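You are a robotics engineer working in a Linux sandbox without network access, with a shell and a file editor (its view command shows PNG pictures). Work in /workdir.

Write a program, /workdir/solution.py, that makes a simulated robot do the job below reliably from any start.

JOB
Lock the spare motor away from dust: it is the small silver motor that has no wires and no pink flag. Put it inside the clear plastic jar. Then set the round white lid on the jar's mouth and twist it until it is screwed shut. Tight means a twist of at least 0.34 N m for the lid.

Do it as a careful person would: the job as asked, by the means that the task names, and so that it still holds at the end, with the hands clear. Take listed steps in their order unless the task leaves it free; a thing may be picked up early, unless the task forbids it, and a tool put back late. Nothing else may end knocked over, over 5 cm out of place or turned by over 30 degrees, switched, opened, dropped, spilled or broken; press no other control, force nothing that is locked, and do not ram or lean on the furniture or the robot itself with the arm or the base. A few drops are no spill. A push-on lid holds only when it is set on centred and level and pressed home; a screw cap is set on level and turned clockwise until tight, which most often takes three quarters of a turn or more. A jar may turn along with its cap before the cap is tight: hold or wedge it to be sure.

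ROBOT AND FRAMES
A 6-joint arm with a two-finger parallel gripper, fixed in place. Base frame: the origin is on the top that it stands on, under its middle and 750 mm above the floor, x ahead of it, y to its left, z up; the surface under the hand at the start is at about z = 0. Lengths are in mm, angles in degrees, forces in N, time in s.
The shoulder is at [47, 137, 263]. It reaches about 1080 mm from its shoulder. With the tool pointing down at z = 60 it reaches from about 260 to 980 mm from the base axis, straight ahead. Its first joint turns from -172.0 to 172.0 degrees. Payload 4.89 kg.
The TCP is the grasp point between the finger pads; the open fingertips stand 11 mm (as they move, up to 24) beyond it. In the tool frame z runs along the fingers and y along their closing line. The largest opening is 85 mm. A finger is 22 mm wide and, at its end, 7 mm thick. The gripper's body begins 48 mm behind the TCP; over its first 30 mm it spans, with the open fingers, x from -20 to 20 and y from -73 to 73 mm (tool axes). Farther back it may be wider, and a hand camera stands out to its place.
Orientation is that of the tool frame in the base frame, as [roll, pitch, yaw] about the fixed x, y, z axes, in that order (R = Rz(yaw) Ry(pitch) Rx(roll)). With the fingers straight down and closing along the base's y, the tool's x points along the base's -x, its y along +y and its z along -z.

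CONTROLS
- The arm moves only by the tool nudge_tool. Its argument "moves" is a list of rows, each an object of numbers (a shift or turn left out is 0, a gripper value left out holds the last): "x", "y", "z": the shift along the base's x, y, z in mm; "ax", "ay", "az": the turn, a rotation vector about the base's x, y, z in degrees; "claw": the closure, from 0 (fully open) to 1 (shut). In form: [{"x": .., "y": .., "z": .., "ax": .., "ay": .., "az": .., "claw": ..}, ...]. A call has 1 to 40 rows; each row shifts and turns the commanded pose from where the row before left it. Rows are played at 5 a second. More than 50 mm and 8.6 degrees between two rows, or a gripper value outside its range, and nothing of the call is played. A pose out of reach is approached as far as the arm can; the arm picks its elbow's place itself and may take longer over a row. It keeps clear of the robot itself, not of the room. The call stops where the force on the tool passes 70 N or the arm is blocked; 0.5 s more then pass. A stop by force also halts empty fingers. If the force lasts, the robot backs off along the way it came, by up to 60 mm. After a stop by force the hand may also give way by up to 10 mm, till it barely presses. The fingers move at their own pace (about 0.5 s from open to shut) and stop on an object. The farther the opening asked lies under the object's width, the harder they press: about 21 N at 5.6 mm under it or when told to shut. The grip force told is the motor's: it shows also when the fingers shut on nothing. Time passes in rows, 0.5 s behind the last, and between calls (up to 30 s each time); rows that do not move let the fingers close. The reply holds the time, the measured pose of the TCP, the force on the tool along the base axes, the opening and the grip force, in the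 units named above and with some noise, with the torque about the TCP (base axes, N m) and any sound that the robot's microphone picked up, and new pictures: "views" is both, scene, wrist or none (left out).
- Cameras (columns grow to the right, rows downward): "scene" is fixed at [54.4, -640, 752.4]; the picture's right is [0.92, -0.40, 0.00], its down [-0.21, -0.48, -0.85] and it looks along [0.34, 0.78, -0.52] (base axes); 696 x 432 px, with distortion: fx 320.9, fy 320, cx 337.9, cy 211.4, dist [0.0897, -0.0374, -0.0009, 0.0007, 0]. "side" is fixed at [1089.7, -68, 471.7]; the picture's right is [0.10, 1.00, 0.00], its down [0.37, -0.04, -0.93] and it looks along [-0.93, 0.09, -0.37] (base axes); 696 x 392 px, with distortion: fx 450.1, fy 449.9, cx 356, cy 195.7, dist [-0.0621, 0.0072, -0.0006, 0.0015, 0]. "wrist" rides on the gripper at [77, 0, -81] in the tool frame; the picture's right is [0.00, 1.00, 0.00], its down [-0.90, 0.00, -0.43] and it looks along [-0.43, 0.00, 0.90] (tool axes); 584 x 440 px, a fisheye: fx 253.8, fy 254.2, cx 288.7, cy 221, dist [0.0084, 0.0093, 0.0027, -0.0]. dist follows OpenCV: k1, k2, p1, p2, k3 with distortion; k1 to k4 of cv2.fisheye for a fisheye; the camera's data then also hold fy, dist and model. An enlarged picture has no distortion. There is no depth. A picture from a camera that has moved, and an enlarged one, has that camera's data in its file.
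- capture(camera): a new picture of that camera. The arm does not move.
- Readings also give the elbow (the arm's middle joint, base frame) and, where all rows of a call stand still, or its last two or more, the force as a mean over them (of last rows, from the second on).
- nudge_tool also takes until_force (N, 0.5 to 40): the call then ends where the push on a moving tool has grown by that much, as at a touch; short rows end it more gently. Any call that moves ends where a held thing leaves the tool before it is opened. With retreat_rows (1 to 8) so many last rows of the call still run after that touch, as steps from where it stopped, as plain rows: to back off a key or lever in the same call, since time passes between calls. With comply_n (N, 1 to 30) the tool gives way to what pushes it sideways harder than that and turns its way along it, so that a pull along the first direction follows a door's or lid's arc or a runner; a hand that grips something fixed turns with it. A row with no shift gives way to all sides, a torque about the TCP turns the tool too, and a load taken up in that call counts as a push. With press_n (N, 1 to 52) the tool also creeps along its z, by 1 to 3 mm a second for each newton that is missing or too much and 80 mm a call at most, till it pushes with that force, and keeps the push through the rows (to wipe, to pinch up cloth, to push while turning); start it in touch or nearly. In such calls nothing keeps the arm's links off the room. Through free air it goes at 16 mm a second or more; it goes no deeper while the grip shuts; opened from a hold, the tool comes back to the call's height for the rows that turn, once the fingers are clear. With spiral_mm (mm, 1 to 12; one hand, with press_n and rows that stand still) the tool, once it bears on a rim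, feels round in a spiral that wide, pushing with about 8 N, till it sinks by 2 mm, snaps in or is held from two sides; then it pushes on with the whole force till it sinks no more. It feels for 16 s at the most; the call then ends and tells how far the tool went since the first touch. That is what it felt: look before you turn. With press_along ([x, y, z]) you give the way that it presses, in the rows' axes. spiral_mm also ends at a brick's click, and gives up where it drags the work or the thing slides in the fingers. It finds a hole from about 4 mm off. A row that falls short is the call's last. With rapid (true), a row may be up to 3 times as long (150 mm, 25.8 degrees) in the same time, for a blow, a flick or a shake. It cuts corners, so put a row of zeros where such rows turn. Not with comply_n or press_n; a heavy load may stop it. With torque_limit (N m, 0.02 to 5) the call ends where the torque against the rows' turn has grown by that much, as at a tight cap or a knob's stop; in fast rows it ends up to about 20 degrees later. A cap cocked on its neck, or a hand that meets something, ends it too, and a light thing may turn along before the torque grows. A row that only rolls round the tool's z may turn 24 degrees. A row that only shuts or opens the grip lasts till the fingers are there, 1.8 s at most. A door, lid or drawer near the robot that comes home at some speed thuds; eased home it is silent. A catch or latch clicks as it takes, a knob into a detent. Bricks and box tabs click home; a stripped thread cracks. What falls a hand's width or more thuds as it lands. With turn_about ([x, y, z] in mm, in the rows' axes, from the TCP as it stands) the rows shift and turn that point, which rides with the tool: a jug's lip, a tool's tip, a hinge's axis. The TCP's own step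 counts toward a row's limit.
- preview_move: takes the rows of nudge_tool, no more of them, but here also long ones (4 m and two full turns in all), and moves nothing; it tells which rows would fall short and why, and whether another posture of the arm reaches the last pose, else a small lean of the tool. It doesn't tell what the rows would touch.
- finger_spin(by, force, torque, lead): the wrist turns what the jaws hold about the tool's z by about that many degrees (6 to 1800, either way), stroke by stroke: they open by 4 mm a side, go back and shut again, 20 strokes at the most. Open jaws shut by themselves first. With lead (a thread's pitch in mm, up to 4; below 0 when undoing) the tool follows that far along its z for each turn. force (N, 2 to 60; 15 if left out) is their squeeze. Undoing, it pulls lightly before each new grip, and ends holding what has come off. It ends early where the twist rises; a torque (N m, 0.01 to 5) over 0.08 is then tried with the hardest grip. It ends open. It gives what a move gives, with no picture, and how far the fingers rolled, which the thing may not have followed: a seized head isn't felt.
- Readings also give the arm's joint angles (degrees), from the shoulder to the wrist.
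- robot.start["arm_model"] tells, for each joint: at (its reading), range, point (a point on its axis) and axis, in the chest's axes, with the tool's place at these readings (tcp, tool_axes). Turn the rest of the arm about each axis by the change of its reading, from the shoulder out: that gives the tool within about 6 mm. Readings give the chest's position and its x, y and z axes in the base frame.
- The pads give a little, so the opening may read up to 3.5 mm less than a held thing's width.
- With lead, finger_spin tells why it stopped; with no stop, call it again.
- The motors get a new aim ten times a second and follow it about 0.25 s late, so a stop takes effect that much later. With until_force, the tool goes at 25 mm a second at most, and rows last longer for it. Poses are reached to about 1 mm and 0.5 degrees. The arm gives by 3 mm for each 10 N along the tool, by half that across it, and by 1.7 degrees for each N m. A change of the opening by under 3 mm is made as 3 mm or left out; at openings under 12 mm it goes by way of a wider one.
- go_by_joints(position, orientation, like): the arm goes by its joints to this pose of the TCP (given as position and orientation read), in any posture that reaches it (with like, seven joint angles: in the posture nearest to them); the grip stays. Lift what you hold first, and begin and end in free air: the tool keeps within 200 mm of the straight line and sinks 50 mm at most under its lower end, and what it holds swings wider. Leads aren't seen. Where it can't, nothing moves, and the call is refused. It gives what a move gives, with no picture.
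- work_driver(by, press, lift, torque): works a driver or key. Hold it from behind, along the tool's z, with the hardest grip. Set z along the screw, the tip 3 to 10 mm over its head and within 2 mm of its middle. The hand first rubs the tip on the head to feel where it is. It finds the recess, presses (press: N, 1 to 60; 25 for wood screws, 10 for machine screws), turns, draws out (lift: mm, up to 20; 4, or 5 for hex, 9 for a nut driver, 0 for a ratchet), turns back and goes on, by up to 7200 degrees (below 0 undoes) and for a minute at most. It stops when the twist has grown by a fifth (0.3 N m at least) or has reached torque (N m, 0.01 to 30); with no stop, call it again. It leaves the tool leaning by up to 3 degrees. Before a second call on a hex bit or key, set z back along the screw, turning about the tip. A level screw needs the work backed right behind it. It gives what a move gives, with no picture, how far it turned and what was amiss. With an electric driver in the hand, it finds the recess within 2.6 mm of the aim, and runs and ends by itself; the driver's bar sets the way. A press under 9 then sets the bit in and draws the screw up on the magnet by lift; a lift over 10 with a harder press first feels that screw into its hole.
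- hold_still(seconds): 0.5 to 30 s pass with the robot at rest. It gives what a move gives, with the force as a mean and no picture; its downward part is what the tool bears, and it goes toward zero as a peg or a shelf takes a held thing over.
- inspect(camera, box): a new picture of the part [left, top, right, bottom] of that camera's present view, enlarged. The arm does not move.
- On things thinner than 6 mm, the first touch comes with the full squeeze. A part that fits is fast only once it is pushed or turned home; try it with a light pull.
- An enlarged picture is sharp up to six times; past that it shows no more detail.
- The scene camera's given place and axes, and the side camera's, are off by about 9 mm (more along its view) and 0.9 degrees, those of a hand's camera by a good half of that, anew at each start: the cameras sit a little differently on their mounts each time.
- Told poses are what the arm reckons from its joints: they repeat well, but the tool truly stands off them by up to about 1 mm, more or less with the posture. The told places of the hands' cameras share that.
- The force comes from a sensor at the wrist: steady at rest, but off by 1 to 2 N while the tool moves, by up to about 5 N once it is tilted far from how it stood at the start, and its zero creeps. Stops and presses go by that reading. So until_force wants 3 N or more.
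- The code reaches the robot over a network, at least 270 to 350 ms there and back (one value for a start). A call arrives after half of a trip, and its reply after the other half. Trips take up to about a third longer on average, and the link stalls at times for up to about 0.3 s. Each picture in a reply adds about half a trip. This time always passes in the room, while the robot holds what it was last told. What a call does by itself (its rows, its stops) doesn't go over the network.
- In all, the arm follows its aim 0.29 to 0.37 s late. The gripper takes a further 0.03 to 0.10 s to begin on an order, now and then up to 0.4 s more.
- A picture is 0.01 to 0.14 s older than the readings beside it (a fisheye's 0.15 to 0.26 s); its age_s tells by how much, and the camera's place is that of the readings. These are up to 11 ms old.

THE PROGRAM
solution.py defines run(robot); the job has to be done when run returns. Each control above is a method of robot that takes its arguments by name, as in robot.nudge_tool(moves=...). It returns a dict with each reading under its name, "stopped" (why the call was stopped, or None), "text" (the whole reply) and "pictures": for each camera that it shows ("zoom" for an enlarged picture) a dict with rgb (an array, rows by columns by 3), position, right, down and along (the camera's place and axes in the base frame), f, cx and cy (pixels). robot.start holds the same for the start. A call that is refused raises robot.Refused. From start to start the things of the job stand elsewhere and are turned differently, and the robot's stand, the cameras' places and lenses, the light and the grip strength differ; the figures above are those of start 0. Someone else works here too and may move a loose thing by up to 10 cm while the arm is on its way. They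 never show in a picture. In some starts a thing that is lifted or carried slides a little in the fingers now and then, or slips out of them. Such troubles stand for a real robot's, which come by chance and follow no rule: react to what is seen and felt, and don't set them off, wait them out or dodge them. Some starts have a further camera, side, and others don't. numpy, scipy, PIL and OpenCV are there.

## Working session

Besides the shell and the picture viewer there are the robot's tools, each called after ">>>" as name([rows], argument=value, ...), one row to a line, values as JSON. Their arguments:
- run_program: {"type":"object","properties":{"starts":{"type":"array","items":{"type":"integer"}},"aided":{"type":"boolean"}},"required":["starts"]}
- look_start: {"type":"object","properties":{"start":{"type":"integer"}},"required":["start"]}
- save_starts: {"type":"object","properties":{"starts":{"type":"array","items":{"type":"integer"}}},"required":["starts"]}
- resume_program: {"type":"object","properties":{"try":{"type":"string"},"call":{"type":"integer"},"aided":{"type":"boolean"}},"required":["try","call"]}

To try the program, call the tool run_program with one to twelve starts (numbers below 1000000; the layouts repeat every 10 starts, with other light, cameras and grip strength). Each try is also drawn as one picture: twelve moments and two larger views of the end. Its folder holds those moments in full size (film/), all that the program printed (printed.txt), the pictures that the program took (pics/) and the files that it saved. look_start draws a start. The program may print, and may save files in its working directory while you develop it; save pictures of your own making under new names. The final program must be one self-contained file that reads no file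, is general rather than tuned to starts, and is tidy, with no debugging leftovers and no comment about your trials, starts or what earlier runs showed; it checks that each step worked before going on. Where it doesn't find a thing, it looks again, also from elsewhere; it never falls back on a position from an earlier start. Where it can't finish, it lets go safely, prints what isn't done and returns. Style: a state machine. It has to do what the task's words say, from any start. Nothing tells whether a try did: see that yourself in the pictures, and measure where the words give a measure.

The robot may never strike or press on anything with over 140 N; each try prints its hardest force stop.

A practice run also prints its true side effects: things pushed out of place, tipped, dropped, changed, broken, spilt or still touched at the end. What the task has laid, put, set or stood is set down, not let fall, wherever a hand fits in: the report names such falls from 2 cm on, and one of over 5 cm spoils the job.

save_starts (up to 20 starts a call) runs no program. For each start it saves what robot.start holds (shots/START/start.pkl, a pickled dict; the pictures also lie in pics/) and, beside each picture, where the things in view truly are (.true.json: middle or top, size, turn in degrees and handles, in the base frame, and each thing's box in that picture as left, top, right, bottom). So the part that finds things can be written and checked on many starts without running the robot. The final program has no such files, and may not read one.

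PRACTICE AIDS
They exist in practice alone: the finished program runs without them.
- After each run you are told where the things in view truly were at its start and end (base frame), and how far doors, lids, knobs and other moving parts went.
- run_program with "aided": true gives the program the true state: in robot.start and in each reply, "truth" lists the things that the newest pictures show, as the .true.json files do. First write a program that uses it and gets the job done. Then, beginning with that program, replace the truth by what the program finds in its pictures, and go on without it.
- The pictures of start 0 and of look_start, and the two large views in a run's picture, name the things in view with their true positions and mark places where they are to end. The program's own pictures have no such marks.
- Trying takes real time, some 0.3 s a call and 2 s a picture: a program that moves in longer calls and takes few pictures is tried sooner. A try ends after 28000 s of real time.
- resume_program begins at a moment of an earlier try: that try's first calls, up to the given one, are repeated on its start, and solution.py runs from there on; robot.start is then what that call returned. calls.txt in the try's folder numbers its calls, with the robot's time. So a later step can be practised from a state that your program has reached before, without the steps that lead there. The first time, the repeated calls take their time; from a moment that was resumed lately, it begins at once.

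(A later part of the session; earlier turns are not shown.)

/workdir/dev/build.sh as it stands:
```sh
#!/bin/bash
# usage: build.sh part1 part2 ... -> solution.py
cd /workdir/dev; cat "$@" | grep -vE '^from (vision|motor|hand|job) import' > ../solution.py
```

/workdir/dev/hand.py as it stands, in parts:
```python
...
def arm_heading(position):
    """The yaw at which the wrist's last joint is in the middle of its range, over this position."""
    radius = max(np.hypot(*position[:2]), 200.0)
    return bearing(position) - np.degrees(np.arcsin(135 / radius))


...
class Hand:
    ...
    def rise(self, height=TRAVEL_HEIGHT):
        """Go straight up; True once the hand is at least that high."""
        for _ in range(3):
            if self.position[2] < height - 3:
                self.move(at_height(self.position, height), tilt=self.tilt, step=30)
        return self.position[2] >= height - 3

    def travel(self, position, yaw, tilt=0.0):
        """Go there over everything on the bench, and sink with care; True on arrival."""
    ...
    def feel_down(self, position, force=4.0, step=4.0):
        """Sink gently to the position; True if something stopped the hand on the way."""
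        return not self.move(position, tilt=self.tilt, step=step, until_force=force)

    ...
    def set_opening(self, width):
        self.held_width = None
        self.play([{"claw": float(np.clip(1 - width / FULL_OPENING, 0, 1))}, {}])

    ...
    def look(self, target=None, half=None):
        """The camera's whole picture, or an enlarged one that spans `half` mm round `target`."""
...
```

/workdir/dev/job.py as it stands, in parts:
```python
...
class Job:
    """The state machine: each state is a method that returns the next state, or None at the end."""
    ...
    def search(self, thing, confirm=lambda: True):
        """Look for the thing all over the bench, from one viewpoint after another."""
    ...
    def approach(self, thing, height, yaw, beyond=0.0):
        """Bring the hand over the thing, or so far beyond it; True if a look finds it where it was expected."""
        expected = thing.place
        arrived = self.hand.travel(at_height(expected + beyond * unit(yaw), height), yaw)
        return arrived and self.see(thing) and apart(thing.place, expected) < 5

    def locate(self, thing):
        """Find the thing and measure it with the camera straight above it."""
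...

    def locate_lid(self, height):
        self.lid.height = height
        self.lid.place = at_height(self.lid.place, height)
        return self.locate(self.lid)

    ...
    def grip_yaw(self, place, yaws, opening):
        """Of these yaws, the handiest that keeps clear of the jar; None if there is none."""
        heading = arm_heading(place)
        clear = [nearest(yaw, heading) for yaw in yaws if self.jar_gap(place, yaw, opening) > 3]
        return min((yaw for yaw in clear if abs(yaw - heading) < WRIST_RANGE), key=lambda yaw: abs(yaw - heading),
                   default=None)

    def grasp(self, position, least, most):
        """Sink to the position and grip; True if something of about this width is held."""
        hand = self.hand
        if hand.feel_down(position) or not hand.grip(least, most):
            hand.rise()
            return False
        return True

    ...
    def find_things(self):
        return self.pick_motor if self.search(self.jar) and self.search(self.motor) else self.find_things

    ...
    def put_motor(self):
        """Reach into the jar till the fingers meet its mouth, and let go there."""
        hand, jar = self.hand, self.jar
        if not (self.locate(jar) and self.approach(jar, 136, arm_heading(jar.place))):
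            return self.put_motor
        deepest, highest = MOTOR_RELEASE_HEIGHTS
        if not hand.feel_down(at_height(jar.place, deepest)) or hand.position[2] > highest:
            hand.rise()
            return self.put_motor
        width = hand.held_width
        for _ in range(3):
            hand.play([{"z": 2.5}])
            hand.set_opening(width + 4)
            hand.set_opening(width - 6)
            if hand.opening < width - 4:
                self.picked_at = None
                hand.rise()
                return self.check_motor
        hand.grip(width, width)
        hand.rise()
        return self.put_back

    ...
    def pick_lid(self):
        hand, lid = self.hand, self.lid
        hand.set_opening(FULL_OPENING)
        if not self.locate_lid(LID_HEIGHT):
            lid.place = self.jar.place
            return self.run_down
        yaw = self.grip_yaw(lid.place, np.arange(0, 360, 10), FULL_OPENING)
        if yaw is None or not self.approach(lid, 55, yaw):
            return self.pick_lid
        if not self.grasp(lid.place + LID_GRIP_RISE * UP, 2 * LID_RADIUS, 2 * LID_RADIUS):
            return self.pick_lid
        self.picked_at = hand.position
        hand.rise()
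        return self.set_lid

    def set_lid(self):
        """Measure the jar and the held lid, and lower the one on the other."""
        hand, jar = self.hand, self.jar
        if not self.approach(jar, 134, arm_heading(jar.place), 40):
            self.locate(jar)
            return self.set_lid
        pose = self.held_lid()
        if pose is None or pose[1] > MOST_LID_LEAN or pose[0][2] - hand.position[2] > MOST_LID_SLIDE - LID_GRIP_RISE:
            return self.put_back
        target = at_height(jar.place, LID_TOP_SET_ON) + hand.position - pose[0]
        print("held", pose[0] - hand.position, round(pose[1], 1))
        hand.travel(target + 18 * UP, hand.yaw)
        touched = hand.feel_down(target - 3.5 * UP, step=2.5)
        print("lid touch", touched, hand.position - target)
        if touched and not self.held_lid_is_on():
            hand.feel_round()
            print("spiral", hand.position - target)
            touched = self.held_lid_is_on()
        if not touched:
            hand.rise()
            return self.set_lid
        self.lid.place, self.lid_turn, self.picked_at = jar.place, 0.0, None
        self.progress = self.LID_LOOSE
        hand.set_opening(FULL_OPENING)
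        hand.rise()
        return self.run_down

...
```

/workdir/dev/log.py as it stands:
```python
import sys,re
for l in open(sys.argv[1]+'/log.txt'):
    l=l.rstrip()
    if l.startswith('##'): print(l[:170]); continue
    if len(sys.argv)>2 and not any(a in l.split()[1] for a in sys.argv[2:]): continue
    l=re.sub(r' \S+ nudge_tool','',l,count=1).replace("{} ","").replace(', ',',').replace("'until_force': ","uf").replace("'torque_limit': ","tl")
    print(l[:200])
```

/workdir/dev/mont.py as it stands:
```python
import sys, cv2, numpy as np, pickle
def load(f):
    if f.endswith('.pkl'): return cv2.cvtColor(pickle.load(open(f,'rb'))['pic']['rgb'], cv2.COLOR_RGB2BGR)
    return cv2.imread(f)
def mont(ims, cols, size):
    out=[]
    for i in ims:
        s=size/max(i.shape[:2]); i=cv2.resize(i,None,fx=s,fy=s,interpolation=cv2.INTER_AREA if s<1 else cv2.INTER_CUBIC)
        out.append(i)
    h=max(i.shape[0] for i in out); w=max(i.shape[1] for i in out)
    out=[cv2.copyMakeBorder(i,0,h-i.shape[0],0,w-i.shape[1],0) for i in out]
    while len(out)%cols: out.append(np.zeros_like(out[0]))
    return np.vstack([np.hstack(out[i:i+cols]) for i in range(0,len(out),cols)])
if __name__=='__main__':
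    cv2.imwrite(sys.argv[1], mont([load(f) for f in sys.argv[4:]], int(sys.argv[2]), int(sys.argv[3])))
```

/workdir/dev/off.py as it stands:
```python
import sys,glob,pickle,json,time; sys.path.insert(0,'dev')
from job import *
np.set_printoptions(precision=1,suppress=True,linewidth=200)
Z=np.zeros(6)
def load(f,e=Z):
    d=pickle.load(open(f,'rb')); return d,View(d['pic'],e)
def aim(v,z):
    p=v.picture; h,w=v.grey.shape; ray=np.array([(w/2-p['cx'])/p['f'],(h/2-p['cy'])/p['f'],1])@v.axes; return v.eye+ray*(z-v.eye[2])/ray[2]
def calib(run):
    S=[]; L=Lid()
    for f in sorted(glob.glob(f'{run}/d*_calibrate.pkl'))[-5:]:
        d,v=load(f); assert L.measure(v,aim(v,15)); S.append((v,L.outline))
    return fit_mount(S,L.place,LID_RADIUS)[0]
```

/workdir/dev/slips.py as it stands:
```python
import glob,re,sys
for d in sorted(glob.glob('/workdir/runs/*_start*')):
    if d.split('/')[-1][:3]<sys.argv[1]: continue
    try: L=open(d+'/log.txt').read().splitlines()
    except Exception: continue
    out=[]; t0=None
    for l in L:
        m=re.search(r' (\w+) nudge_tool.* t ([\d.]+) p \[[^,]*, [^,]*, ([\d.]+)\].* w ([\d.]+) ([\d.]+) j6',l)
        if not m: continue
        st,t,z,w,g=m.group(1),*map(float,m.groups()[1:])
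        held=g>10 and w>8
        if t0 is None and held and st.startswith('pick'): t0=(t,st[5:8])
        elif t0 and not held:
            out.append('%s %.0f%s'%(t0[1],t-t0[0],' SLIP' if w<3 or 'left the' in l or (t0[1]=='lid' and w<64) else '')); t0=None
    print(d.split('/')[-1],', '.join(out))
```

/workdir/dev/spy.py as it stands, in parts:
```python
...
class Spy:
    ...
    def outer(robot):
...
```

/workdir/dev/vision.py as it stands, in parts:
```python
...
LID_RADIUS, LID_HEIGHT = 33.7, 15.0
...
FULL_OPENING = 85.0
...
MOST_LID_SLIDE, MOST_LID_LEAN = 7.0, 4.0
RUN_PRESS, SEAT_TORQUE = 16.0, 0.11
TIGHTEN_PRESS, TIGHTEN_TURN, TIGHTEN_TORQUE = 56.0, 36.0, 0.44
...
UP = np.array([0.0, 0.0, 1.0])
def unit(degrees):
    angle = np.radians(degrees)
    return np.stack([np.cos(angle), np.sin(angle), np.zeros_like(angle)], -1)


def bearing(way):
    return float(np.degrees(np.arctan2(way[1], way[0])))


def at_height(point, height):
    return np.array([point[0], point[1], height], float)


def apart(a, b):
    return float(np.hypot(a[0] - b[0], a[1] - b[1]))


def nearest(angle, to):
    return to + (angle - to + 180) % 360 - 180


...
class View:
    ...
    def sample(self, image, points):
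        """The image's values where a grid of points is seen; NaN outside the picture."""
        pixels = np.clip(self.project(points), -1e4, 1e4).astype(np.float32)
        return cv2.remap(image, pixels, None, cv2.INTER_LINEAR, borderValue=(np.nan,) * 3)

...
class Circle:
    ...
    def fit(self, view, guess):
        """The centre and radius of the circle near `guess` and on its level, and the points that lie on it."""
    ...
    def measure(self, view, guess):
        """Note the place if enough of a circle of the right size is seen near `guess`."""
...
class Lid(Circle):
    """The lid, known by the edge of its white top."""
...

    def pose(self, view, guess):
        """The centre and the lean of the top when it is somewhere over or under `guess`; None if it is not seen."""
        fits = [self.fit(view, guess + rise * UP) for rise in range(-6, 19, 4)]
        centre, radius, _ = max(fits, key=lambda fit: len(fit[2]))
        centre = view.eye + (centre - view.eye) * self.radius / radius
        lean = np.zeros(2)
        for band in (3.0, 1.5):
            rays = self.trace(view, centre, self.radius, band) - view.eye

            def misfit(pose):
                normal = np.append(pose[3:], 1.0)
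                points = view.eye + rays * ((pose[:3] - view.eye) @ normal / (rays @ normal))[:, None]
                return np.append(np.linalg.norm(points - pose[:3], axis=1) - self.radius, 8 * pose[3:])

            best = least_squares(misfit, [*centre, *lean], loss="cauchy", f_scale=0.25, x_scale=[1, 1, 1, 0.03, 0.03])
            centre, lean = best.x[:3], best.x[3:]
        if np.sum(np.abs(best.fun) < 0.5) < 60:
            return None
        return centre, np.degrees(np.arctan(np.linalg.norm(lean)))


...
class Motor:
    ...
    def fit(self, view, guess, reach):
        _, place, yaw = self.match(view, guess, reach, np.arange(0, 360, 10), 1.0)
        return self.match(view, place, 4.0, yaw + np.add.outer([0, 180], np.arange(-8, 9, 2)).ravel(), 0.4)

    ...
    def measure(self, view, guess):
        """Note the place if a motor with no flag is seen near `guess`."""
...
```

>>> run_program(starts=[25,22,27], aided=true)

```text
start 25: the program ran to its end; ended at 514 s after 273 calls; force stops 0; side effects: none; picture: runs/032_start25/film.png
truly, at the start (base frame, mm): spare motor middle [486.0, 54.0, 8.0], turned -19.0 degrees; parts jar middle [369.0, -205.0, 49.0], turned -147.0 degrees
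truly, at the end (base frame, mm): spare motor middle [486.0, 54.0, 8.0], turned -19.0 degrees; parts jar middle [369.0, -205.0, 49.0], turned -147.0 degrees; lid middle [601.0, -211.0, 8.0], turned 122.0 degrees; lithium cell middle [603.0, -40.0, 9.0], turned 6.0 degrees; left pad reverse key middle [569.0, -29.0, 25.0], slid to -0.0 (shut 0.0, open 2.0); right pad reverse key middle [635.0, -22.0, 25.0], slid to -0.0 (shut 0.0, open 2.0); remote control lid middle [600.0, -20.0, 20.0], turned to -0.0 degrees (shut 0.0, open 125.0); left pad inner key middle [582.0, -15.0, 25.0], slid to -0.0 (shut 0.0, open 2.0); left pad outer key middle [554.0, -16.0, 25.0], slid to -0.0 (shut 0.0, open 2.0); right pad inner key middle [622.0, -9.0, 25.0], slid to -0.0 (shut 0.0, open 2.0); remote control middle [601.0, -18.0, 10.0], turned 6.0 degrees; right pad outer key middle [647.0, -7.0, 25.0], slid to -0.0 (shut 0.0, open 2.0); left pad forward key middle [567.0, -2.0, 25.0], slid to -0.0 (shut 0.0, open 2.0); right pad forward key middle [633.0, 6.0, 25.0], slid to -0.0 (shut 0.0, open 2.0); near small motor flag middle [667.0, 26.0, 8.0], turned to -0.0 degrees (shut 0.0, open 360.0); near small motor middle [667.0, 31.0, 8.0], turned -172.0 degrees
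truly, parts that move: left pad outer key slides from 0 (shut) to 2 (open) mm: -0 at the start, -0 to -0 on the way, -0 at the end; left pad reverse key slides from 0 (shut) to 2 (open) mm: -0 at the start, -0 to -0 on the way, -0 at the end; left pad forward key slides from 0 (shut) to 2 (open) mm: -0 at the start, -0 to -0 on the way, -0 at the end; left pad inner key slides from 0 (shut) to 2 (open) mm: -0 at the start, -0 to -0 on the way, -0 at the end; remote control lid turns from 0 (shut) to 125 (open) degrees: -0 at the start, -0 to -0 on the way, -0 at the end; right pad inner key slides from 0 (shut) to 2 (open) mm: -0 at the start, -0 to -0 on the way, -0 at the end; right pad reverse key slides from 0 (shut) to 2 (open) mm: -0 at the start, -0 to -0 on the way, -0 at the end; right pad forward key slides from 0 (shut) to 2 (open) mm: -0 at the start, -0 to -0 on the way, -0 at the end
not done: the lid is not on the jar, the lid is not screwed tight

start 22: the program ran to its end; ended at 527 s after 277 calls; force stops 0; side effects: none; picture: runs/032_start22/film.png
truly, at the start (base frame, mm): spare motor middle [479.0, 185.0, 8.0], turned -55.0 degrees; parts jar middle [300.0, -260.0, 49.0], turned -90.0 degrees; right pad forward key middle [583.0, 6.0, 25.0], slid to -0.0 (shut 0.0, open 2.0); left pad forward key middle [517.0, -2.0, 25.0], slid to -0.0 (shut 0.0, open 2.0); right pad inner key middle [572.0, -9.0, 25.0], slid to -0.0 (shut 0.0, open 2.0); left pad inner key middle [532.0, -15.0, 25.0], slid to -0.0 (shut 0.0, open 2.0); right pad outer key middle [597.0, -7.0, 25.0], slid to -0.0 (shut 0.0, open 2.0); left pad outer key middle [504.0, -16.0, 25.0], slid to -0.0 (shut 0.0, open 2.0); far small motor middle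 [554.0, 75.0, 8.0], turned -176.0 degrees; right pad reverse key middle [585.0, -22.0, 25.0], slid to -0.0 (shut 0.0, open 2.0); left pad reverse key middle [519.0, -29.0, 25.0], slid to -0.0 (shut 0.0, open 2.0); remote control lid middle [550.0, -20.0, 20.0], turned to -0.0 degrees (shut 0.0, open 125.0); wall lamp switch middle [420.0, 416.0, 559.0], turned to 12.0 degrees (shut -12.0, open 12.0); far gear motor middle [572.0, 86.0, 5.0], turned 176.0 degrees; green and black wire middle [573.0, 94.0, 4.0]; blue and red wire middle [574.0, 96.0, 3.0]
truly, at the end (base frame, mm): spare motor middle [479.0, 185.0, 8.0], turned -55.0 degrees; parts jar middle [300.0, -260.0, 49.0], turned -90.0 degrees; lid middle [598.0, -207.0, 8.0], turned -6.0 degrees; lithium cell middle [553.0, -40.0, 9.0], turned 6.0 degrees; right pad reverse key middle [585.0, -22.0, 25.0], slid to -0.0 (shut 0.0, open 2.0); left pad reverse key middle [519.0, -29.0, 25.0], slid to -0.0 (shut 0.0, open 2.0); remote control lid middle [550.0, -20.0, 20.0], turned to -0.0 degrees (shut 0.0, open 125.0); right pad outer key middle [597.0, -7.0, 25.0], slid to -0.0 (shut 0.0, open 2.0); right pad inner key middle [572.0, -9.0, 25.0], slid to -0.0 (shut 0.0, open 2.0); left pad inner key middle [532.0, -15.0, 25.0], slid to -0.0 (shut 0.0, open 2.0); remote control middle [551.0, -18.0, 10.0], turned 6.0 degrees; right pad forward key middle [583.0, 6.0, 25.0], slid to -0.0 (shut 0.0, open 2.0); left pad outer key middle [504.0, -16.0, 25.0], slid to -0.0 (shut 0.0, open 2.0); left pad forward key middle [517.0, -2.0, 25.0], slid to -0.0 (shut 0.0, open 2.0); near gear motor flag middle [646.0, 17.0, 5.0], turned to 0.0 degrees (shut 0.0, open 360.0); near small motor flag middle [617.0, 26.0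, 8.0], turned to -0.0 degrees (shut 0.0, open 360.0)
truly, parts that move: right pad forward key slides from 0 (shut) to 2 (open) mm: -0 at the start, -0 to -0 on the way, -0 at the end; left pad forward key slides from 0 (shut) to 2 (open) mm: -0 at the start, -0 to -0 on the way, -0 at the end; right pad inner key slides from 0 (shut) to 2 (open) mm: -0 at the start, -0 to -0 on the way, -0 at the end; left pad inner key slides from 0 (shut) to 2 (open) mm: -0 at the start, -0 to -0 on the way, -0 at the end; right pad outer key slides from 0 (shut) to 2 (open) mm: -0 at the start, -0 to -0 on the way, -0 at the end; left pad outer key slides from 0 (shut) to 2 (open) mm: -0 at the start, -0 to -0 on the way, -0 at the end; right pad reverse key slides from 0 (shut) to 2 (open) mm: -0 at the start, -0 to -0 on the way, -0 at the end; left pad reverse key slides from 0 (shut) to 2 (open) mm: -0 at the start, -0 to -0 on the way, -0 at the end
not done: the lid is not on the jar, the lid is not screwed tight

start 27: the program ran to its end; ended at 466 s after 253 calls; force stops 0; side effects: none; picture: runs/032_start27/film.png
truly, at the start (base frame, mm): spare motor middle [375.0, -50.0, 8.0], turned -137.0 degrees; parts jar middle [364.0, -214.0, 49.0], turned -103.0 degrees
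truly, at the end (base frame, mm): spare motor middle [375.0, -50.0, 8.0], turned -137.0 degrees; parts jar middle [364.0, -214.0, 49.0], turned -103.0 degrees; lid middle [561.0, -270.0, 8.0], turned -62.0 degrees; left pad reverse key middle [569.0, -29.0, 25.0], slid to -0.0 (shut 0.0, open 2.0); left pad outer key middle [554.0, -16.0, 25.0], slid to -0.0 (shut 0.0, open 2.0); left pad inner key middle [582.0, -15.0, 25.0], slid to -0.0 (shut 0.0, open 2.0); lithium cell middle [603.0, -40.0, 9.0], turned 6.0 degrees; right pad reverse key middle [635.0, -22.0, 25.0], slid to -0.0 (shut 0.0, open 2.0); remote control lid middle [600.0, -20.0, 20.0], turned to -0.0 degrees (shut 0.0, open 125.0); right pad inner key middle [622.0, -9.0, 25.0], slid to -0.0 (shut 0.0, open 2.0); left pad forward key middle [567.0, -2.0, 25.0], slid to -0.0 (shut 0.0, open 2.0); right pad outer key middle [647.0, -7.0, 25.0], slid to -0.0 (shut 0.0, open 2.0)
truly, parts that move: left pad outer key slides from 0 (shut) to 2 (open) mm: -0 at the start, -0 to -0 on the way, -0 at the end; left pad reverse key slides from 0 (shut) to 2 (open) mm: -0 at the start, -0 to -0 on the way, -0 at the end; left pad forward key slides from 0 (shut) to 2 (open) mm: -0 at the start, -0 to -0 on the way, -0 at the end; left pad inner key slides from 0 (shut) to 2 (open) mm: -0 at the start, -0 to -0 on the way, -0 at the end; remote control lid turns from 0 (shut) to 125 (open) degrees: -0 at the start, -0 to -0 on the way, -0 at the end; right pad inner key slides from 0 (shut) to 2 (open) mm: -0 at the start, -0 to -0 on the way, -0 at the end; right pad reverse key slides from 0 (shut) to 2 (open) mm: -0 at the start, -0 to -0 on the way, -0 at the end; right pad outer key slides from 0 (shut)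 to 2 (open) mm: -0 at the start, -0 to -0 on the way, -0 at the end
not done: the lid is not on the jar, the lid is not screwed tight
```

```bash
cd /workdir; grep -h "landed" runs/032*/log.txt; python dev/slips.py 032
```

```text
## landed [ 470.3 -199.1  151.1] [442.0, -239.0, 8.0] 0
## landed [ 599.8 -209.6   99.2] [604.0, -240.0, 8.0] 0
## landed [ 604.  -208.7  149.6] [561.0, -270.0, 8.0] 180
032_start22 lid 21, lid 21, lid 21, lid 20, lid 21, lid 21, lid 20, lid 21, lid 20, lid 21, lid 21, lid 21
032_start25 lid 20, lid 20, lid 20, lid 20, lid 20, lid 20, lid 20, lid 20, lid 20, lid 20, lid 4 SLIP, lid 23
032_start27 lid 21, lid 21, lid 20, lid 20, lid 13 SLIP, lid 20, lid 21, lid 20, lid 21, lid 2 SLIP
```

```bash
cd /workdir; ls runs/032_start27/d*.pkl | tail -8; F=$(ls runs/032_start27/d*put_back.pkl | tail -4); G=$(ls runs/032_start27/d*pick_lid.pkl | tail -2); python dev/mont.py /tmp/m.png 3 380 $F $G; tail -22 runs/032_start27/calls.txt | cut -c1-120
```

```text
runs/032_start27/d222_pick_lid.pkl
runs/032_start27/d226_pick_lid.pkl
runs/032_start27/d239_put_back.pkl
runs/032_start27/d242_put_back.pkl
runs/032_start27/d245_put_back.pkl
runs/032_start27/d249_put_back.pkl
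runs/032_start27/d252_put_back.pkl
runs/032_start27/d253_final.pkl
232 432.7 s nudge_tool
233 435.9 s nudge_tool
234 437.4 s nudge_tool
235 439.6 s nudge_tool
236 441.4 s nudge_tool
237 443.3 s nudge_tool
238 444.7 s nudge_tool
239 445.0 s capture
240 447.1 s nudge_tool
241 448.5 s nudge_tool
242 448.9 s inspect
243 450.7 s nudge_tool
244 452.0 s nudge_tool
245 452.4 s inspect
246 454.0 s nudge_tool
247 458.7 s nudge_tool
248 459.8 s nudge_tool
249 460.2 s inspect
250 463.2 s nudge_tool
251 464.5 s nudge_tool
252 464.9 s inspect
253 465.7 s capture
```

View /tmp/m.png

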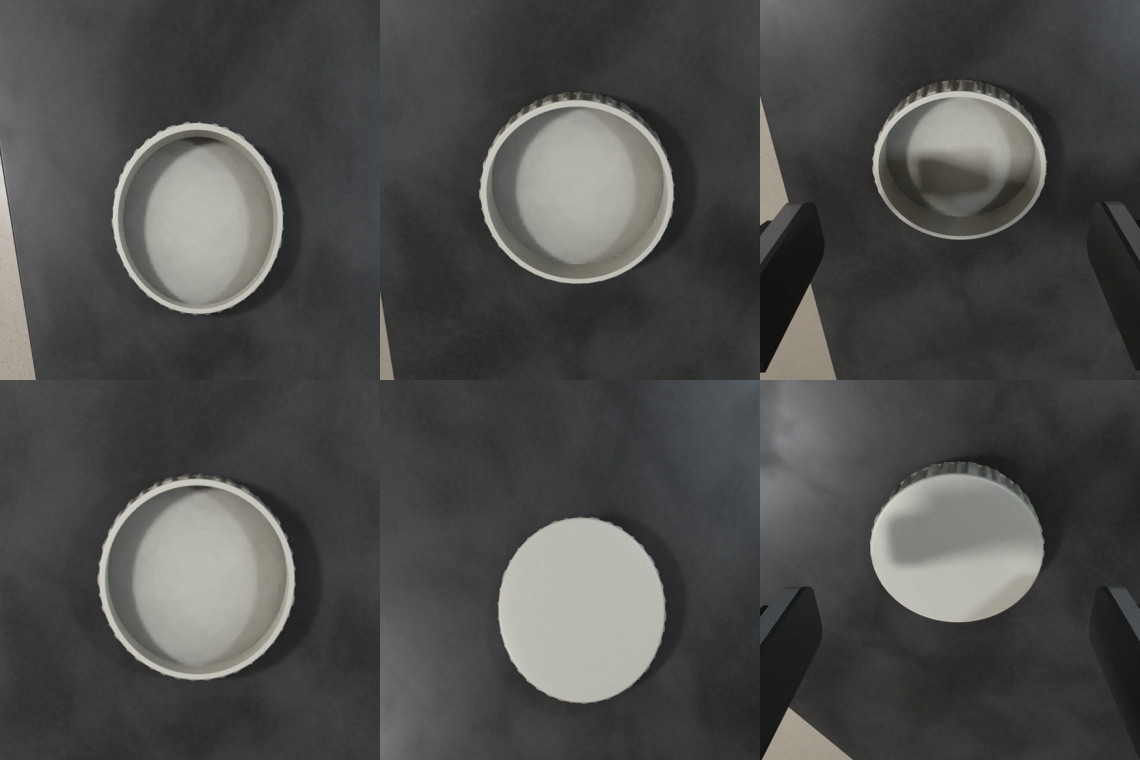

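```bash
cd /workdir; python dev/mont.py /tmp/m.png 2 700 start0/pics/000_scene.png runs/032_start27/d253_final.pkl; cat > dev/t13.py <<'EOF'
import sys; sys.path.insert(0,'dev')
from off import *
def rim(v,c):
    ways=unit(np.arange(0,360,5.))
    r=np.array([-1.4,-3.5])+LID_RADIUS
    s=v.sample(v.grey,c+ways[:,None]*r[None,:,None])
    return np.nanpercentile(s[:,0]-s[:,1],[25,50,75])
import itertools
res=[]
for run in sorted(glob.glob('runs/02[23]_*')+glob.glob('runs/03[12]_*')):
    e=calib(run)
    fs=sorted(glob.glob(run+'/d*_pick_lid.pkl'))[:3]
    if '032_start27' in run: fs+=sorted(glob.glob(run+'/d*_put_back.pkl'))[-5:]
    for f in fs:
        d,v=load(f,e)
        if not d['args'].get('box'): continue
        L=Lid(); T=d['truth']['lid']
        ok=L.measure(v,at_height(T['centre'],15))
        if not ok: print(f,'not found',T['tilt']); continue
        c,rad,o=L.fit(v,L.place)
        z=d['last']['position'][2]
        if T['tilt']>20 or z>100: print(f[5:],int(z),T['tilt'],np.round(100*rim(v,L.place)),round(rad,1),len(o))
EOF
python dev/t13.py
```

```text
022_start4/d070_pick_lid.pkl 149 0 [-1.  0.  1.] 33.7 120
022_start4/d073_pick_lid.pkl 150 0 [-1. -0.  1.] 33.7 120
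022_start6/d059_pick_lid.pkl 150 0 [-0.  0.  1.] 33.7 120
022_start6/d071_pick_lid.pkl 150 0 [-0.  0.  1.] 33.7 117
022_start7/d059_pick_lid.pkl 150 0 [-0.  0.  1.] 33.8 120
022_start7/d062_pick_lid.pkl 150 0 [-1.  0.  1.] 33.8 120
022_start8/d059_pick_lid.pkl 150 0 [-1.  1.  2.] 33.8 120
023_start20/d059_pick_lid.pkl 150 0 [-0.  0.  1.] 33.8 120
023_start21/d059_pick_lid.pkl 150 0 [-0.  0.  1.] 33.8 120
023_start22/d059_pick_lid.pkl 150 0 [-0.  0.  1.] 33.7 120
023_start23/d059_pick_lid.pkl 149 0 [-0.  1.  1.] 33.7 120
023_start24/d059_pick_lid.pkl 150 0 [-1.  0.  1.] 33.8 120
023_start25/d070_pick_lid.pkl 150 0 [-0.  0.  1.] 33.8 120
023_start26/d060_pick_lid.pkl 150 0 [-0.  0.  1.] 33.7 120
023_start27/d059_pick_lid.pkl 149 0 [-0.  0.  1.] 33.8 120
023_start27/d062_pick_lid.pkl 149 0 [-0.  0.  1.] 33.7 120
023_start28/d060_pick_lid.pkl 150 0 [-1.  0.  1.] 33.8 120
023_start29/d059_pick_lid.pkl 150 0 [-1.  0.  1.] 33.8 120
023_start36/d060_pick_lid.pkl 149 0 [-0.  0.  1.] 33.8 120
023_start36/d063_pick_lid.pkl 149 0 [-0.  1.  1.] 33.8 120
023_start46/d060_pick_lid.pkl 150 0 [-0.  1.  1.] 33.8 120
031_start22/d059_pick_lid.pkl 150 0 [-0.  0.  1.] 33.8 120
031_start25/d059_pick_lid.pkl 150 0 [-0.  0.  1.] 33.7 120
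031_start25/d071_pick_lid.pkl 149 0 [-1.  0.  1.] 33.7 115
032_start22/d028_pick_lid.pkl 149 0 [-0.  0.  1.] 33.8 120
032_start22/d049_pick_lid.pkl 149 0 [-1.  0.  1.] 33.7 120
032_start25/d028_pick_lid.pkl 150 0 [-0.  1.  1.] 33.8 120
032_start25/d049_pick_lid.pkl 150 0 [-0.  0.  1.] 33.8 120
032_start27/d028_pick_lid.pkl 149 0 [-0.  0.  1.] 33.7 120
032_start27/d031_pick_lid.pkl 149 0 [-0.  0.  1.] 33.7 120
032_start27/d242_put_back.pkl 149 180 [37. 52. 59.] 33.9 120
032_start27/d245_put_back.pkl 150 180 [37. 52. 63.] 33.9 115
032_start27/d249_put_back.pkl 55 180 [43. 64. 76.] 33.9 116
032_start27/d252_put_back.pkl 379 180 [40. 50. 73.] 33.9 114
```

View /tmp/m.png

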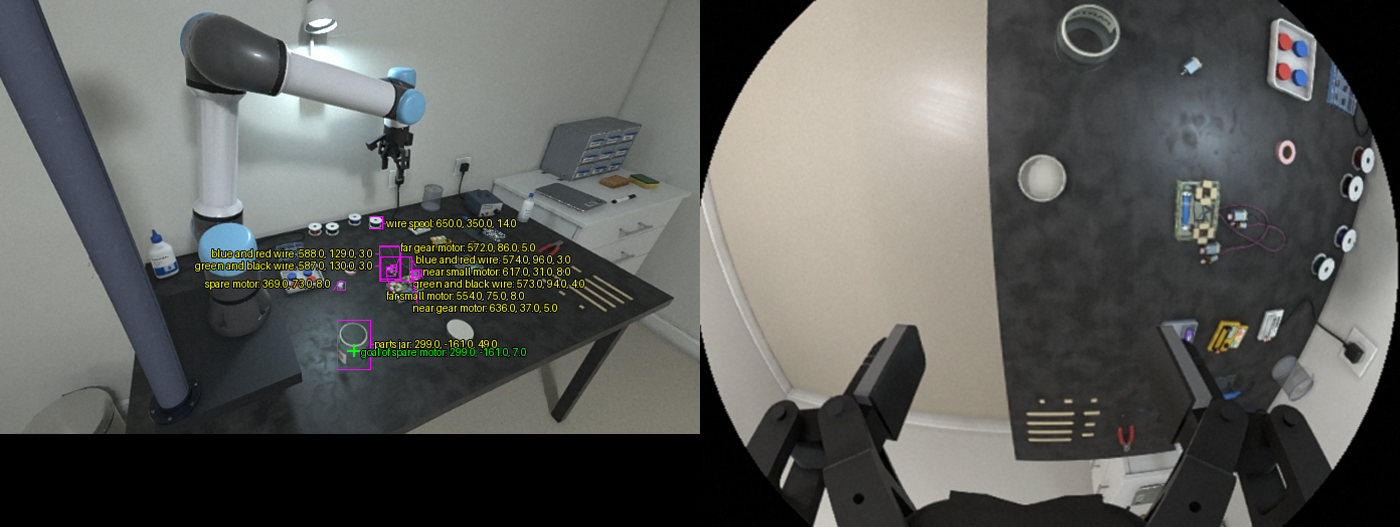

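```bash
cd /workdir/dev; python - <<'EOF'
def sub(f,a,b):
    s=open(f).read(); assert s.count(a)==1,(f,a,s.count(a)); open(f,'w').write(s.replace(a,b))
sub('vision.py','''    def pose(self, view, guess):''','''    def is_upturned(self, view):
        """Whether a shaded wall shows just inside the edge."""
        rim, wall = view.sample(view.grey, self.place + np.multiply.outer([self.radius - 1.4, self.radius - 3.5],
                                                                           unit(np.arange(0, 360, 5)))) 
        return np.nanmedian(rim - wall) > 0.15

    def pose(self, view, guess):'''.replace(')))) \n','))))\n'))
sub('vision.py','''RUN_PRESS, SEAT''','''OVERTURN_TILTS = (70.0, -50.0)
RUN_PRESS, SEAT''')
sub('job.py','''            return self.run_down
        yaw = self.grip_yaw(lid.place, np.arange(0, 360, 10), FULL_OPENING)
''','''            return self.run_down
        if lid.is_upturned(hand.look(lid.place, lid.zoom)):
            return self.turn_lid_over
        yaw = self.grip_yaw(lid.place, np.arange(0, 360, 10), FULL_OPENING)
''')
sub('job.py','''    def set_lid(self):''','''    def turn_lid_over(self):
        """Take an upturned lid from the side and stand it on its edge, leaning so that it settles top up."""
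        hand, lid = self.hand, self.lid
        heading, (taking, leaving) = arm_heading(lid.place), OVERTURN_TILTS
        side = max(1, -1, key=lambda side: apart(lid.place + 120 * unit(heading + 30 * side), self.jar.place))
        yaw = heading + 30 * side
        target = lid.place + 6 * unit(yaw) + 3.5 * UP
        if hand.travel(at_height(target, 50), yaw, taking) and self.grasp(target, 2 * LID_RADIUS, 2 * LID_RADIUS):
            self.picked_at = target
            if not (hand.travel(at_height(target, 60), yaw - 180 * side, leaving)
                    and hand.feel_down(at_height(target, 20))):
                return self.put_back
            self.picked_at = None
            hand.set_opening(FULL_OPENING)
        hand.rise()
        return self.pick_lid

    def set_lid(self):''')
sub('job.py','''    def locate_lid(self, height):''','''    def reach_jar(self, height, yaw, beyond=0.0):
        """Bring the hand to the jar; where that is not found as expected, find it anew and return False."""
        expected = self.jar.place
        if self.approach(self.jar, height, yaw, beyond):
            return True
        if self.jar.place is expected:
            self.locate(self.jar)
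        return False

    def locate_lid(self, height):''')
sub('job.py','''        if not (self.locate(jar) and self.approach(jar, 136, arm_heading(jar.place))):
            return self.put_motor''','''        if not self.reach_jar(136, arm_heading(jar.place)):
            return self.put_motor''')
sub('job.py','''        if not self.approach(jar, 134, arm_heading(jar.place), 40):
            self.locate(jar)
            return self.set_lid''','''        heading = arm_heading(jar.place)
        yaw = np.clip(nearest(bearing(self.picked_at - jar.place), heading), heading - 90, heading + 90)
        if not self.reach_jar(134, yaw, 40):
            return self.set_lid''')
sub('job.py','''self.search(self.jar) and self.search(self.motor) else''','''self.search(self.motor) and self.locate(self.jar) else''')
EOF
cat > from_lid.py <<'EOF'


def find_things(self):
    self.locate(self.jar)
    self.progress = 1
    return self.pick_lid


Job.find_things = find_things
_run = run


def run(robot):
    robot.start["pictures"] = robot.capture(camera="wrist")["pictures"]
    _run(robot)
EOF
./build.sh vision.py hand.py job.py from_lid.py spy.py; grep -n "is_upturned" -A5 vision.py
```

```text
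193:    def is_upturned(self, view):
194-        """Whether a shaded wall shows just inside the edge."""
195-        rim, wall = view.sample(view.grey, self.place + np.multiply.outer([self.radius - 1.4, self.radius - 3.5],
196-                                                                           unit(np.arange(0, 360, 5))))
197-        return np.nanmedian(rim - wall) > 0.15
198-
```

>>> resume_program(try="032_start27", call=251, aided=true)

```text
start 27: the program ran to its end; ended at 726 s after 133 calls; force stops 0; side effects: none; picture: runs/033_start27/film.png
truly, at the start (base frame, mm): spare motor middle [375.0, -50.0, 8.0], turned -137.0 degrees; parts jar middle [364.0, -214.0, 49.0], turned -103.0 degrees
truly, at the end (base frame, mm): spare motor middle [375.0, -50.0, 8.0], turned -137.0 degrees; parts jar middle [364.0, -214.0, 49.0], turned -103.0 degrees; lid middle [561.0, -270.0, 8.0], turned -62.0 degrees; left pad reverse key middle [569.0, -29.0, 25.0], slid to -0.0 (shut 0.0, open 2.0); lithium cell middle [603.0, -40.0, 9.0], turned 6.0 degrees; left pad outer key middle [554.0, -16.0, 25.0], slid to -0.0 (shut 0.0, open 2.0); remote control lid middle [600.0, -20.0, 20.0], turned to -0.0 degrees (shut 0.0, open 125.0); left pad inner key middle [582.0, -15.0, 25.0], slid to -0.0 (shut 0.0, open 2.0); right pad reverse key middle [635.0, -22.0, 25.0], slid to -0.0 (shut 0.0, open 2.0); remote control middle [601.0, -18.0, 10.0], turned 6.0 degrees; right pad inner key middle [622.0, -9.0, 25.0], slid to -0.0 (shut 0.0, open 2.0); left pad forward key middle [567.0, -2.0, 25.0], slid to -0.0 (shut 0.0, open 2.0); right pad outer key middle [647.0, -7.0, 25.0], slid to -0.0 (shut 0.0, open 2.0); right pad forward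 key middle [633.0, 6.0, 25.0], slid to -0.0 (shut 0.0, open 2.0); near small motor flag middle [667.0, 26.0, 8.0], turned to -0.0 degrees (shut 0.0, open 360.0); near small motor middle [667.0, 31.0, 8.0], turned -172.0 degrees
truly, parts that move: left pad outer key slides from 0 (shut) to 2 (open) mm: -0 at the start, -0 to -0 on the way, -0 at the end; left pad reverse key slides from 0 (shut) to 2 (open) mm: -0 at the start, -0 to -0 on the way, -0 at the end; left pad forward key slides from 0 (shut) to 2 (open) mm: -0 at the start, -0 to -0 on the way, -0 at the end; left pad inner key slides from 0 (shut) to 2 (open) mm: -0 at the start, -0 to -0 on the way, -0 at the end; remote control lid turns from 0 (shut) to 125 (open) degrees: -0 at the start, -0 to -0 on the way, -0 at the end; right pad inner key slides from 0 (shut) to 2 (open) mm: -0 at the start, -0 to -0 on the way, -0 at the end; right pad reverse key slides from 0 (shut) to 2 (open) mm: -0 at the start, -0 to -0 on the way, -0 at the end; right pad outer key slides from 0 (shut) to 2 (open) mm: -0 at the start, -0 to -0 on the way, -0 at the end
not done: the lid is not on the jar, the lid is not screwed tight
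```

```bash
cd /workdir; python dev/sum.py 033 | cut -c1-700; python dev/log.py runs/033_start27 turn_lid | sed -n 4,22p | cut -c1-220
```

```text
033_start27 cal finthi piclid turlidove piclid turlidove piclid turlidove piclid turlidove piclid turlidove piclid turlidove piclid turlidove piclid turlidove piclid turlidove piclid turlidove givup [not done: the lid is not on the jar, the lid is not screwed tight] | 
## state: turn lid over
37 11 t 520.4 p [567.7,-269.3,150.9] o [-178.7,-69.9,170.5] F [2.2,-0.6,1.0] Tz -0.05 w 85.2 0.1 j6 -8.2
38 21 {uf8} t 525.6 p [567.4,-269.5,49.1] o [179.9,-70.1,171.8] F [2.3,0.5,2.0] Tz 0.13 w 85.2 0.0 j6 -8.6
39 1 t 526.8 p [567.5,-269.6,49.3] o [179.9,-70.1,171.8] F [2.4,0.3,1.9] Tz 0.09 w 85.2 0.1 j6 -8.6
40 8 {uf4.0} t 529.5 p [566.8,-270.4,21.5] o [179.9,-70.0,171.8] F [2.2,0.2,1.5] Tz 0.08 w 85.2 0.1 j6 -8.7 stopped in row 8: the force on the tool changed by as much as was asked; the commanded pose 
41 6 t 531.6 p [566.7,-270.4,150.1] o [179.9,-70.0,171.8] F [2.4,-0.6,0.9] Tz -0.03 w 85.2 0.1 j6 -8.7
## state: pick lid
## state: turn lid over
47 11 t 541.8 p [567.4,-269.6,149.9] o [-179.4,-69.8,170.9] F [1.6,-0.7,1.7] Tz -0.06 w 85.2 0.0 j6 -8.4
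48 20 {uf8} t 546.8 p [567.0,-269.1,49.7] o [179.2,-70.0,172.2] F [2.4,0.0,1.8] Tz 0.04 w 85.2 0.2 j6 -8.8
49 1 t 548.0 p [567.1,-269.1,49.9] o [179.2,-70.0,172.2] F [2.3,0.2,1.9] Tz 0.07 w 85.2 0.0 j6 -8.8
50 8 {uf4.0} t 550.8 p [567.2,-270.2,21.3] o [-179.5,-69.8,171.0] F [1.6,0.1,1.5] Tz 0.04 w 85.2 0.2 j6 -8.5 stopped in row 8: the force on the tool changed by as much as was asked; the commanded pose
51 6 t 553.0 p [566.9,-270.2,149.9] o [179.2,-69.8,172.2] F [1.5,-0.6,1.1] Tz -0.06 w 85.2 0.0 j6 -8.9
## state: pick lid
## state: turn lid over
57 11 t 563.2 p [567.7,-271.0,150.7] o [179.0,-69.9,172.8] F [1.7,0.3,1.0] Tz 0.08 w 85.2 0.2 j6 -9.1
58 21 {uf8} t 568.3 p [567.4,-270.5,49.2] o [-179.6,-69.9,171.4] F [2.0,-0.1,1.3] Tz 0.03 w 85.2 0.0 j6 -8.6
59 1 t 569.4 p [567.3,-270.4,49.1] o [-179.6,-69.8,171.4] F [2.3,-0.1,1.6] Tz 0.03 w 85.2 0.1 j6 -8.6
60 8 {uf4.0} t 572.2 p [566.5,-269.5,21.2] o [-179.6,-69.8,171.5] F [1.5,-0.1,1.4] Tz 0.01 w 85.2 0.0 j6 -8.6 stopped in row 8: the force on the tool changed by as much as was asked; the commanded pos
```

```bash
cd /workdir; sed -n 288,293p runs/033_start27/calls.txt; cat > solution.py <<'EOF'
def run(robot):
    robot.nudge_tool(moves=[{"z": -6}] * 4 + [{}])
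    for i in range(8):
        r = robot.nudge_tool(moves=[{"z": -1}, {}, {}])
        print(r["position"], r["contact_force"], r["wrist_torque"])
    r = robot.nudge_tool(moves=[{}], views="both")
    robot.inspect(camera="scene", box=[400, 260, 600, 400])
EOF
```

```text
288 520.4 s nudge_tool
289 525.6 s nudge_tool
290 526.8 s nudge_tool
291 529.5 s nudge_tool
292 531.6 s nudge_tool
293 533.0 s nudge_tool
```

>>> resume_program(try="033_start27", call=290)

```text
start 27: the program ran to its end; ended at 543 s after 11 calls; force stops 0; side effects: none; picture: runs/034_start27/film.png
truly, at the start (base frame, mm): spare motor middle [375.0, -50.0, 8.0], turned -137.0 degrees; parts jar middle [364.0, -214.0, 49.0], turned -103.0 degrees
truly, at the end (base frame, mm): spare motor middle [375.0, -50.0, 8.0], turned -137.0 degrees; parts jar middle [364.0, -214.0, 49.0], turned -103.0 degrees; lid middle [561.0, -270.0, 8.0], turned -62.0 degrees; lithium cell middle [603.0, -40.0, 9.0], turned 6.0 degrees; left pad reverse key middle [569.0, -29.0, 25.0], slid to -0.0 (shut 0.0, open 2.0); remote control lid middle [600.0, -20.0, 20.0], turned to -0.0 degrees (shut 0.0, open 125.0); remote control middle [601.0, -18.0, 10.0], turned 6.0 degrees; left pad outer key middle [554.0, -16.0, 25.0], slid to -0.0 (shut 0.0, open 2.0); left pad inner key middle [582.0, -15.0, 25.0], slid to -0.0 (shut 0.0, open 2.0); right pad inner key middle [622.0, -9.0, 25.0], slid to -0.0 (shut 0.0, open 2.0); left pad forward key middle [567.0, -2.0, 25.0], slid to -0.0 (shut 0.0, open 2.0); spare motor shaft middle [388.0, -63.0, 8.0], turned to -0.0 degrees (shut 0.0, open 360.0); near small motor middle [667.0, 31.0, 8.0], turned -172.0 degrees; far small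 motor middle [604.0, 75.0, 8.0], turned -176.0 degrees; green and black wire middle [623.0, 94.0, 4.0]; blue and red wire middle [624.0, 96.0, 3.0]
truly, parts that move: left pad reverse key slides from 0 (shut) to 2 (open) mm: -0 at the start, -0 to -0 on the way, -0 at the end; left pad outer key slides from 0 (shut) to 2 (open) mm: -0 at the start, -0 to -0 on the way, -0 at the end; left pad inner key slides from 0 (shut) to 2 (open) mm: -0 at the start, -0 to -0 on the way, -0 at the end; right pad reverse key slides from 0 (shut) to 2 (open) mm: -0 at the start, -0 to -0 on the way, -0 at the end; remote control lid turns from 0 (shut) to 125 (open) degrees: -0 at the start, -0 to -0 on the way, -0 at the end; right pad inner key slides from 0 (shut) to 2 (open) mm: -0 at the start, -0 to -0 on the way, -0 at the end; left pad forward key slides from 0 (shut) to 2 (open) mm: -0 at the start, -0 to -0 on the way, -0 at the end; right pad outer key slides from 0 (shut) to 2 (open) mm: -0 at the start, -0 to -0 on the way, -0 at the end
[567.4, -269.5, 24.6] [1.8, 0.0, 1.5] [0.04, -0.06, 0.02]
[567.2, -269.7, 23.5] [1.6, 0.3, 0.7] [0.04, 0.04, 0.08]
[567.1, -269.8, 22.3] [1.4, 0.5, 1.5] [0.01, -0.09, 0.11]
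[567.5, -269.8, 21.4] [1.2, 0.5, 1.6] [-0.01, -0.12, 0.1]
[567.5, -269.8, 20.9] [0.2, 1.0, 4.3] [-0.06, -0.33, 0.15]
[567.2, -269.9, 20.3] [-0.9, 1.1, 5.9] [-0.05, -0.47, 0.11]
[567.3, -270.1, 19.8] [-1.8, 1.5, 7.8] [-0.08, -0.6, 0.13]
[567.2, -270.0, 19.7] [-2.3, 2.2, 8.8] [-0.09, -0.68, 0.21]
```

```bash
cd /workdir/dev; sed -i 's/^OVERTURN_TILTS = .*/OVERTURN_TILTS = (65.0, -54.0)/' vision.py; sed -i 's/target = lid.place + 6 \* unit(yaw) + 3.5 \* UP/target = lid.place + 6 * unit(yaw) + 4 * UP/' job.py; ./build.sh vision.py hand.py job.py from_lid.py spy.py
```

```text
(no output)
```

>>> resume_program(try="032_start27", call=251, aided=true)

```text
start 27: the program ran to its end; ended at 669 s after 107 calls; force stops 0; side effects: none; picture: runs/035_start27/film.png
truly, at the start (base frame, mm): spare motor middle [375.0, -50.0, 8.0], turned -137.0 degrees; parts jar middle [364.0, -214.0, 49.0], turned -103.0 degrees
truly, at the end (base frame, mm): spare motor middle [375.0, -50.0, 8.0], turned -137.0 degrees; parts jar middle [364.0, -216.0, 49.0], turned -124.0 degrees; lid middle [364.0, -216.0, 94.0], turned 138.0 degrees; left pad reverse key middle [569.0, -29.0, 25.0], slid to -0.0 (shut 0.0, open 2.0); left pad outer key middle [554.0, -16.0, 25.0], slid to -0.0 (shut 0.0, open 2.0); left pad inner key middle [582.0, -15.0, 25.0], slid to -0.0 (shut 0.0, open 2.0); left pad forward key middle [567.0, -2.0, 25.0], slid to -0.0 (shut 0.0, open 2.0); lithium cell middle [603.0, -40.0, 9.0], turned 6.0 degrees; remote control lid middle [600.0, -20.0, 20.0], turned to -0.0 degrees (shut 0.0, open 125.0); remote control middle [601.0, -18.0, 10.0], turned 6.0 degrees; right pad reverse key middle [635.0, -22.0, 25.0], slid to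 -0.0 (shut 0.0, open 2.0); right pad inner key middle [622.0, -9.0, 25.0], slid to -0.0 (shut 0.0, open 2.0); right pad outer key middle [647.0, -7.0, 25.0], slid to -0.0 (shut 0.0, open 2.0); right pad forward key middle [633.0, 6.0, 25.0], slid to -0.0 (shut 0.0, open 2.0)
truly, parts that move: left pad reverse key slides from 0 (shut) to 2 (open) mm: -0 at the start, -0 to -0 on the way, -0 at the end; left pad outer key slides from 0 (shut) to 2 (open) mm: -0 at the start, -0 to -0 on the way, -0 at the end; left pad inner key slides from 0 (shut) to 2 (open) mm: -0 at the start, -0 to -0 on the way, -0 at the end; right pad reverse key slides from 0 (shut) to 2 (open) mm: -0 at the start, -0 to -0 on the way, -0 at the end; remote control lid turns from 0 (shut) to 125 (open) degrees: -0 at the start, -0 to -0 on the way, -0 at the end; right pad inner key slides from 0 (shut) to 2 (open) mm: -0 at the start, -0 to -0 on the way, -0 at the end; left pad forward key slides from 0 (shut) to 2 (open) mm: -0 at the start, -0 to -0 on the way, -0 at the end; right pad outer key slides from 0 (shut) to 2 (open) mm: -0 at the start, -0 to -0 on the way, -0 at the end
done
```

```bash
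cd /workdir; python dev/sum.py 035 | cut -c1-700; python dev/log.py runs/035_start27 turn_lid | sed -n 4,18p | cut -c1-220; grep TRUTH runs/035_start27/log.txt | cut -c1-150 | head -4
```

```text
035_start27 cal finthi piclid turlidove piclid setlid [held [ 1.9 -0.6 -6.2] 1.0] [lid touch True [-0.5 0.3 -1.4]] rundow [turned 252 False] tig [tighten touch [ 0.2 -0.7 0.1]] [proof True 0.8] chelid [done] | run:0/0 tig:246/-6 che:264/-21
## state: turn lid over
37 10 t 520.2 p [567.9,-270.4,150.6] o [-179.7,-65.0,172.0] F [1.9,-0.2,1.2] Tz 0.01 w 85.2 0.0 j6 -10.8
38 21 {uf8} t 525.4 p [565.8,-270.8,50.1] o [-179.7,-65.0,171.9] F [1.4,0.2,0.8] Tz 0.05 w 85.2 0.1 j6 -10.8
39 1 t 526.6 p [565.8,-270.8,50.2] o [-179.7,-65.0,171.9] F [1.3,-0.1,0.9] Tz 0.02 w 85.2 0.0 j6 -10.9
40 8 {uf4.0} t 529.2 p [565.9,-271.0,18.9] o [-179.7,-65.0,171.9] F [2.1,-0.4,1.6] Tz -0.02 w 85.2 0.0 j6 -10.8
41 2 t 531.3 p [566.0,-271.0,19.0] o [179.5,-65.3,172.7] F [1.9,-0.4,5.0] Tz -0.02 w 66.8 32.9 j6 -11.1
42 6 t 533.5 p [566.0,-270.2,149.5] o [179.5,-65.2,172.7] F [1.7,-0.4,1.8] Tz -0.03 w 66.8 33.3 j6 -11.1
43 27 t 539.8 p [566.4,-270.5,149.9] o [179.5,54.2,-8.8] F [1.2,0.6,0.4] Tz 0.09 w 66.8 32.1 j6 165.1
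44 18 {uf8} t 544.4 p [566.3,-270.4,59.7] o [179.5,54.2,-8.8] F [2.4,-0.6,1.4] Tz -0.04 w 66.8 32.2 j6 165.1
45 1 t 545.6 p [566.3,-270.4,59.6] o [-179.6,54.3,-8.1] F [2.3,-0.7,1.8] Tz -0.04 w 66.8 31.7 j6 164.7
46 10 {uf4.0} t 548.3 p [566.5,-270.7,32.3] o [-179.6,54.3,-8.1] F [2.4,-0.1,1.9] Tz 0.07 w 66.8 32.1 j6 164.7 stopped in row 9: the force on the tool changed by as much as was asked; the commanded po
47 2 t 549.9 p [566.5,-270.7,32.2] o [-179.6,54.3,-8.1] F [1.8,0.4,0.9] Tz 0.08 w 85.2 0.0 j6 164.7
48 5 t 551.8 p [566.1,-270.7,150.0] o [179.5,54.1,-8.8] F [0.8,-0.1,1.4] Tz 0.0 w 85.2 0.1 j6 165.0
## state: pick lid
## state: set lid
1 pic TRUTH {'parts jar': ([364.0, -214.0, 49.0], -103.0, 0), 'lid': ([561.0, -270.0, 8.0], -62.0, 180), 'spare motor': ([375.0, -50.0, 8.0], -137.0, 
52 pick_lid TRUTH {'lid': ([562.0, -268.0, 8.0], 44.0, 0)}
64 set_lid TRUTH {'lid': ([404.0, -225.0, 122.0], 63.0, 0)}
70 set_lid TRUTH {'parts jar': ([363.0, -213.0, 49.0], -103.0, 0), 'lid': ([363.0, -213.0, 97.0], 63.0, 0)}
```

```bash
cd /workdir/dev; sed -i 's/heading + 30 \* side/heading + 40 * side/g' job.py; ./build.sh vision.py hand.py job.py spy.py
```

```text
(no output)
```

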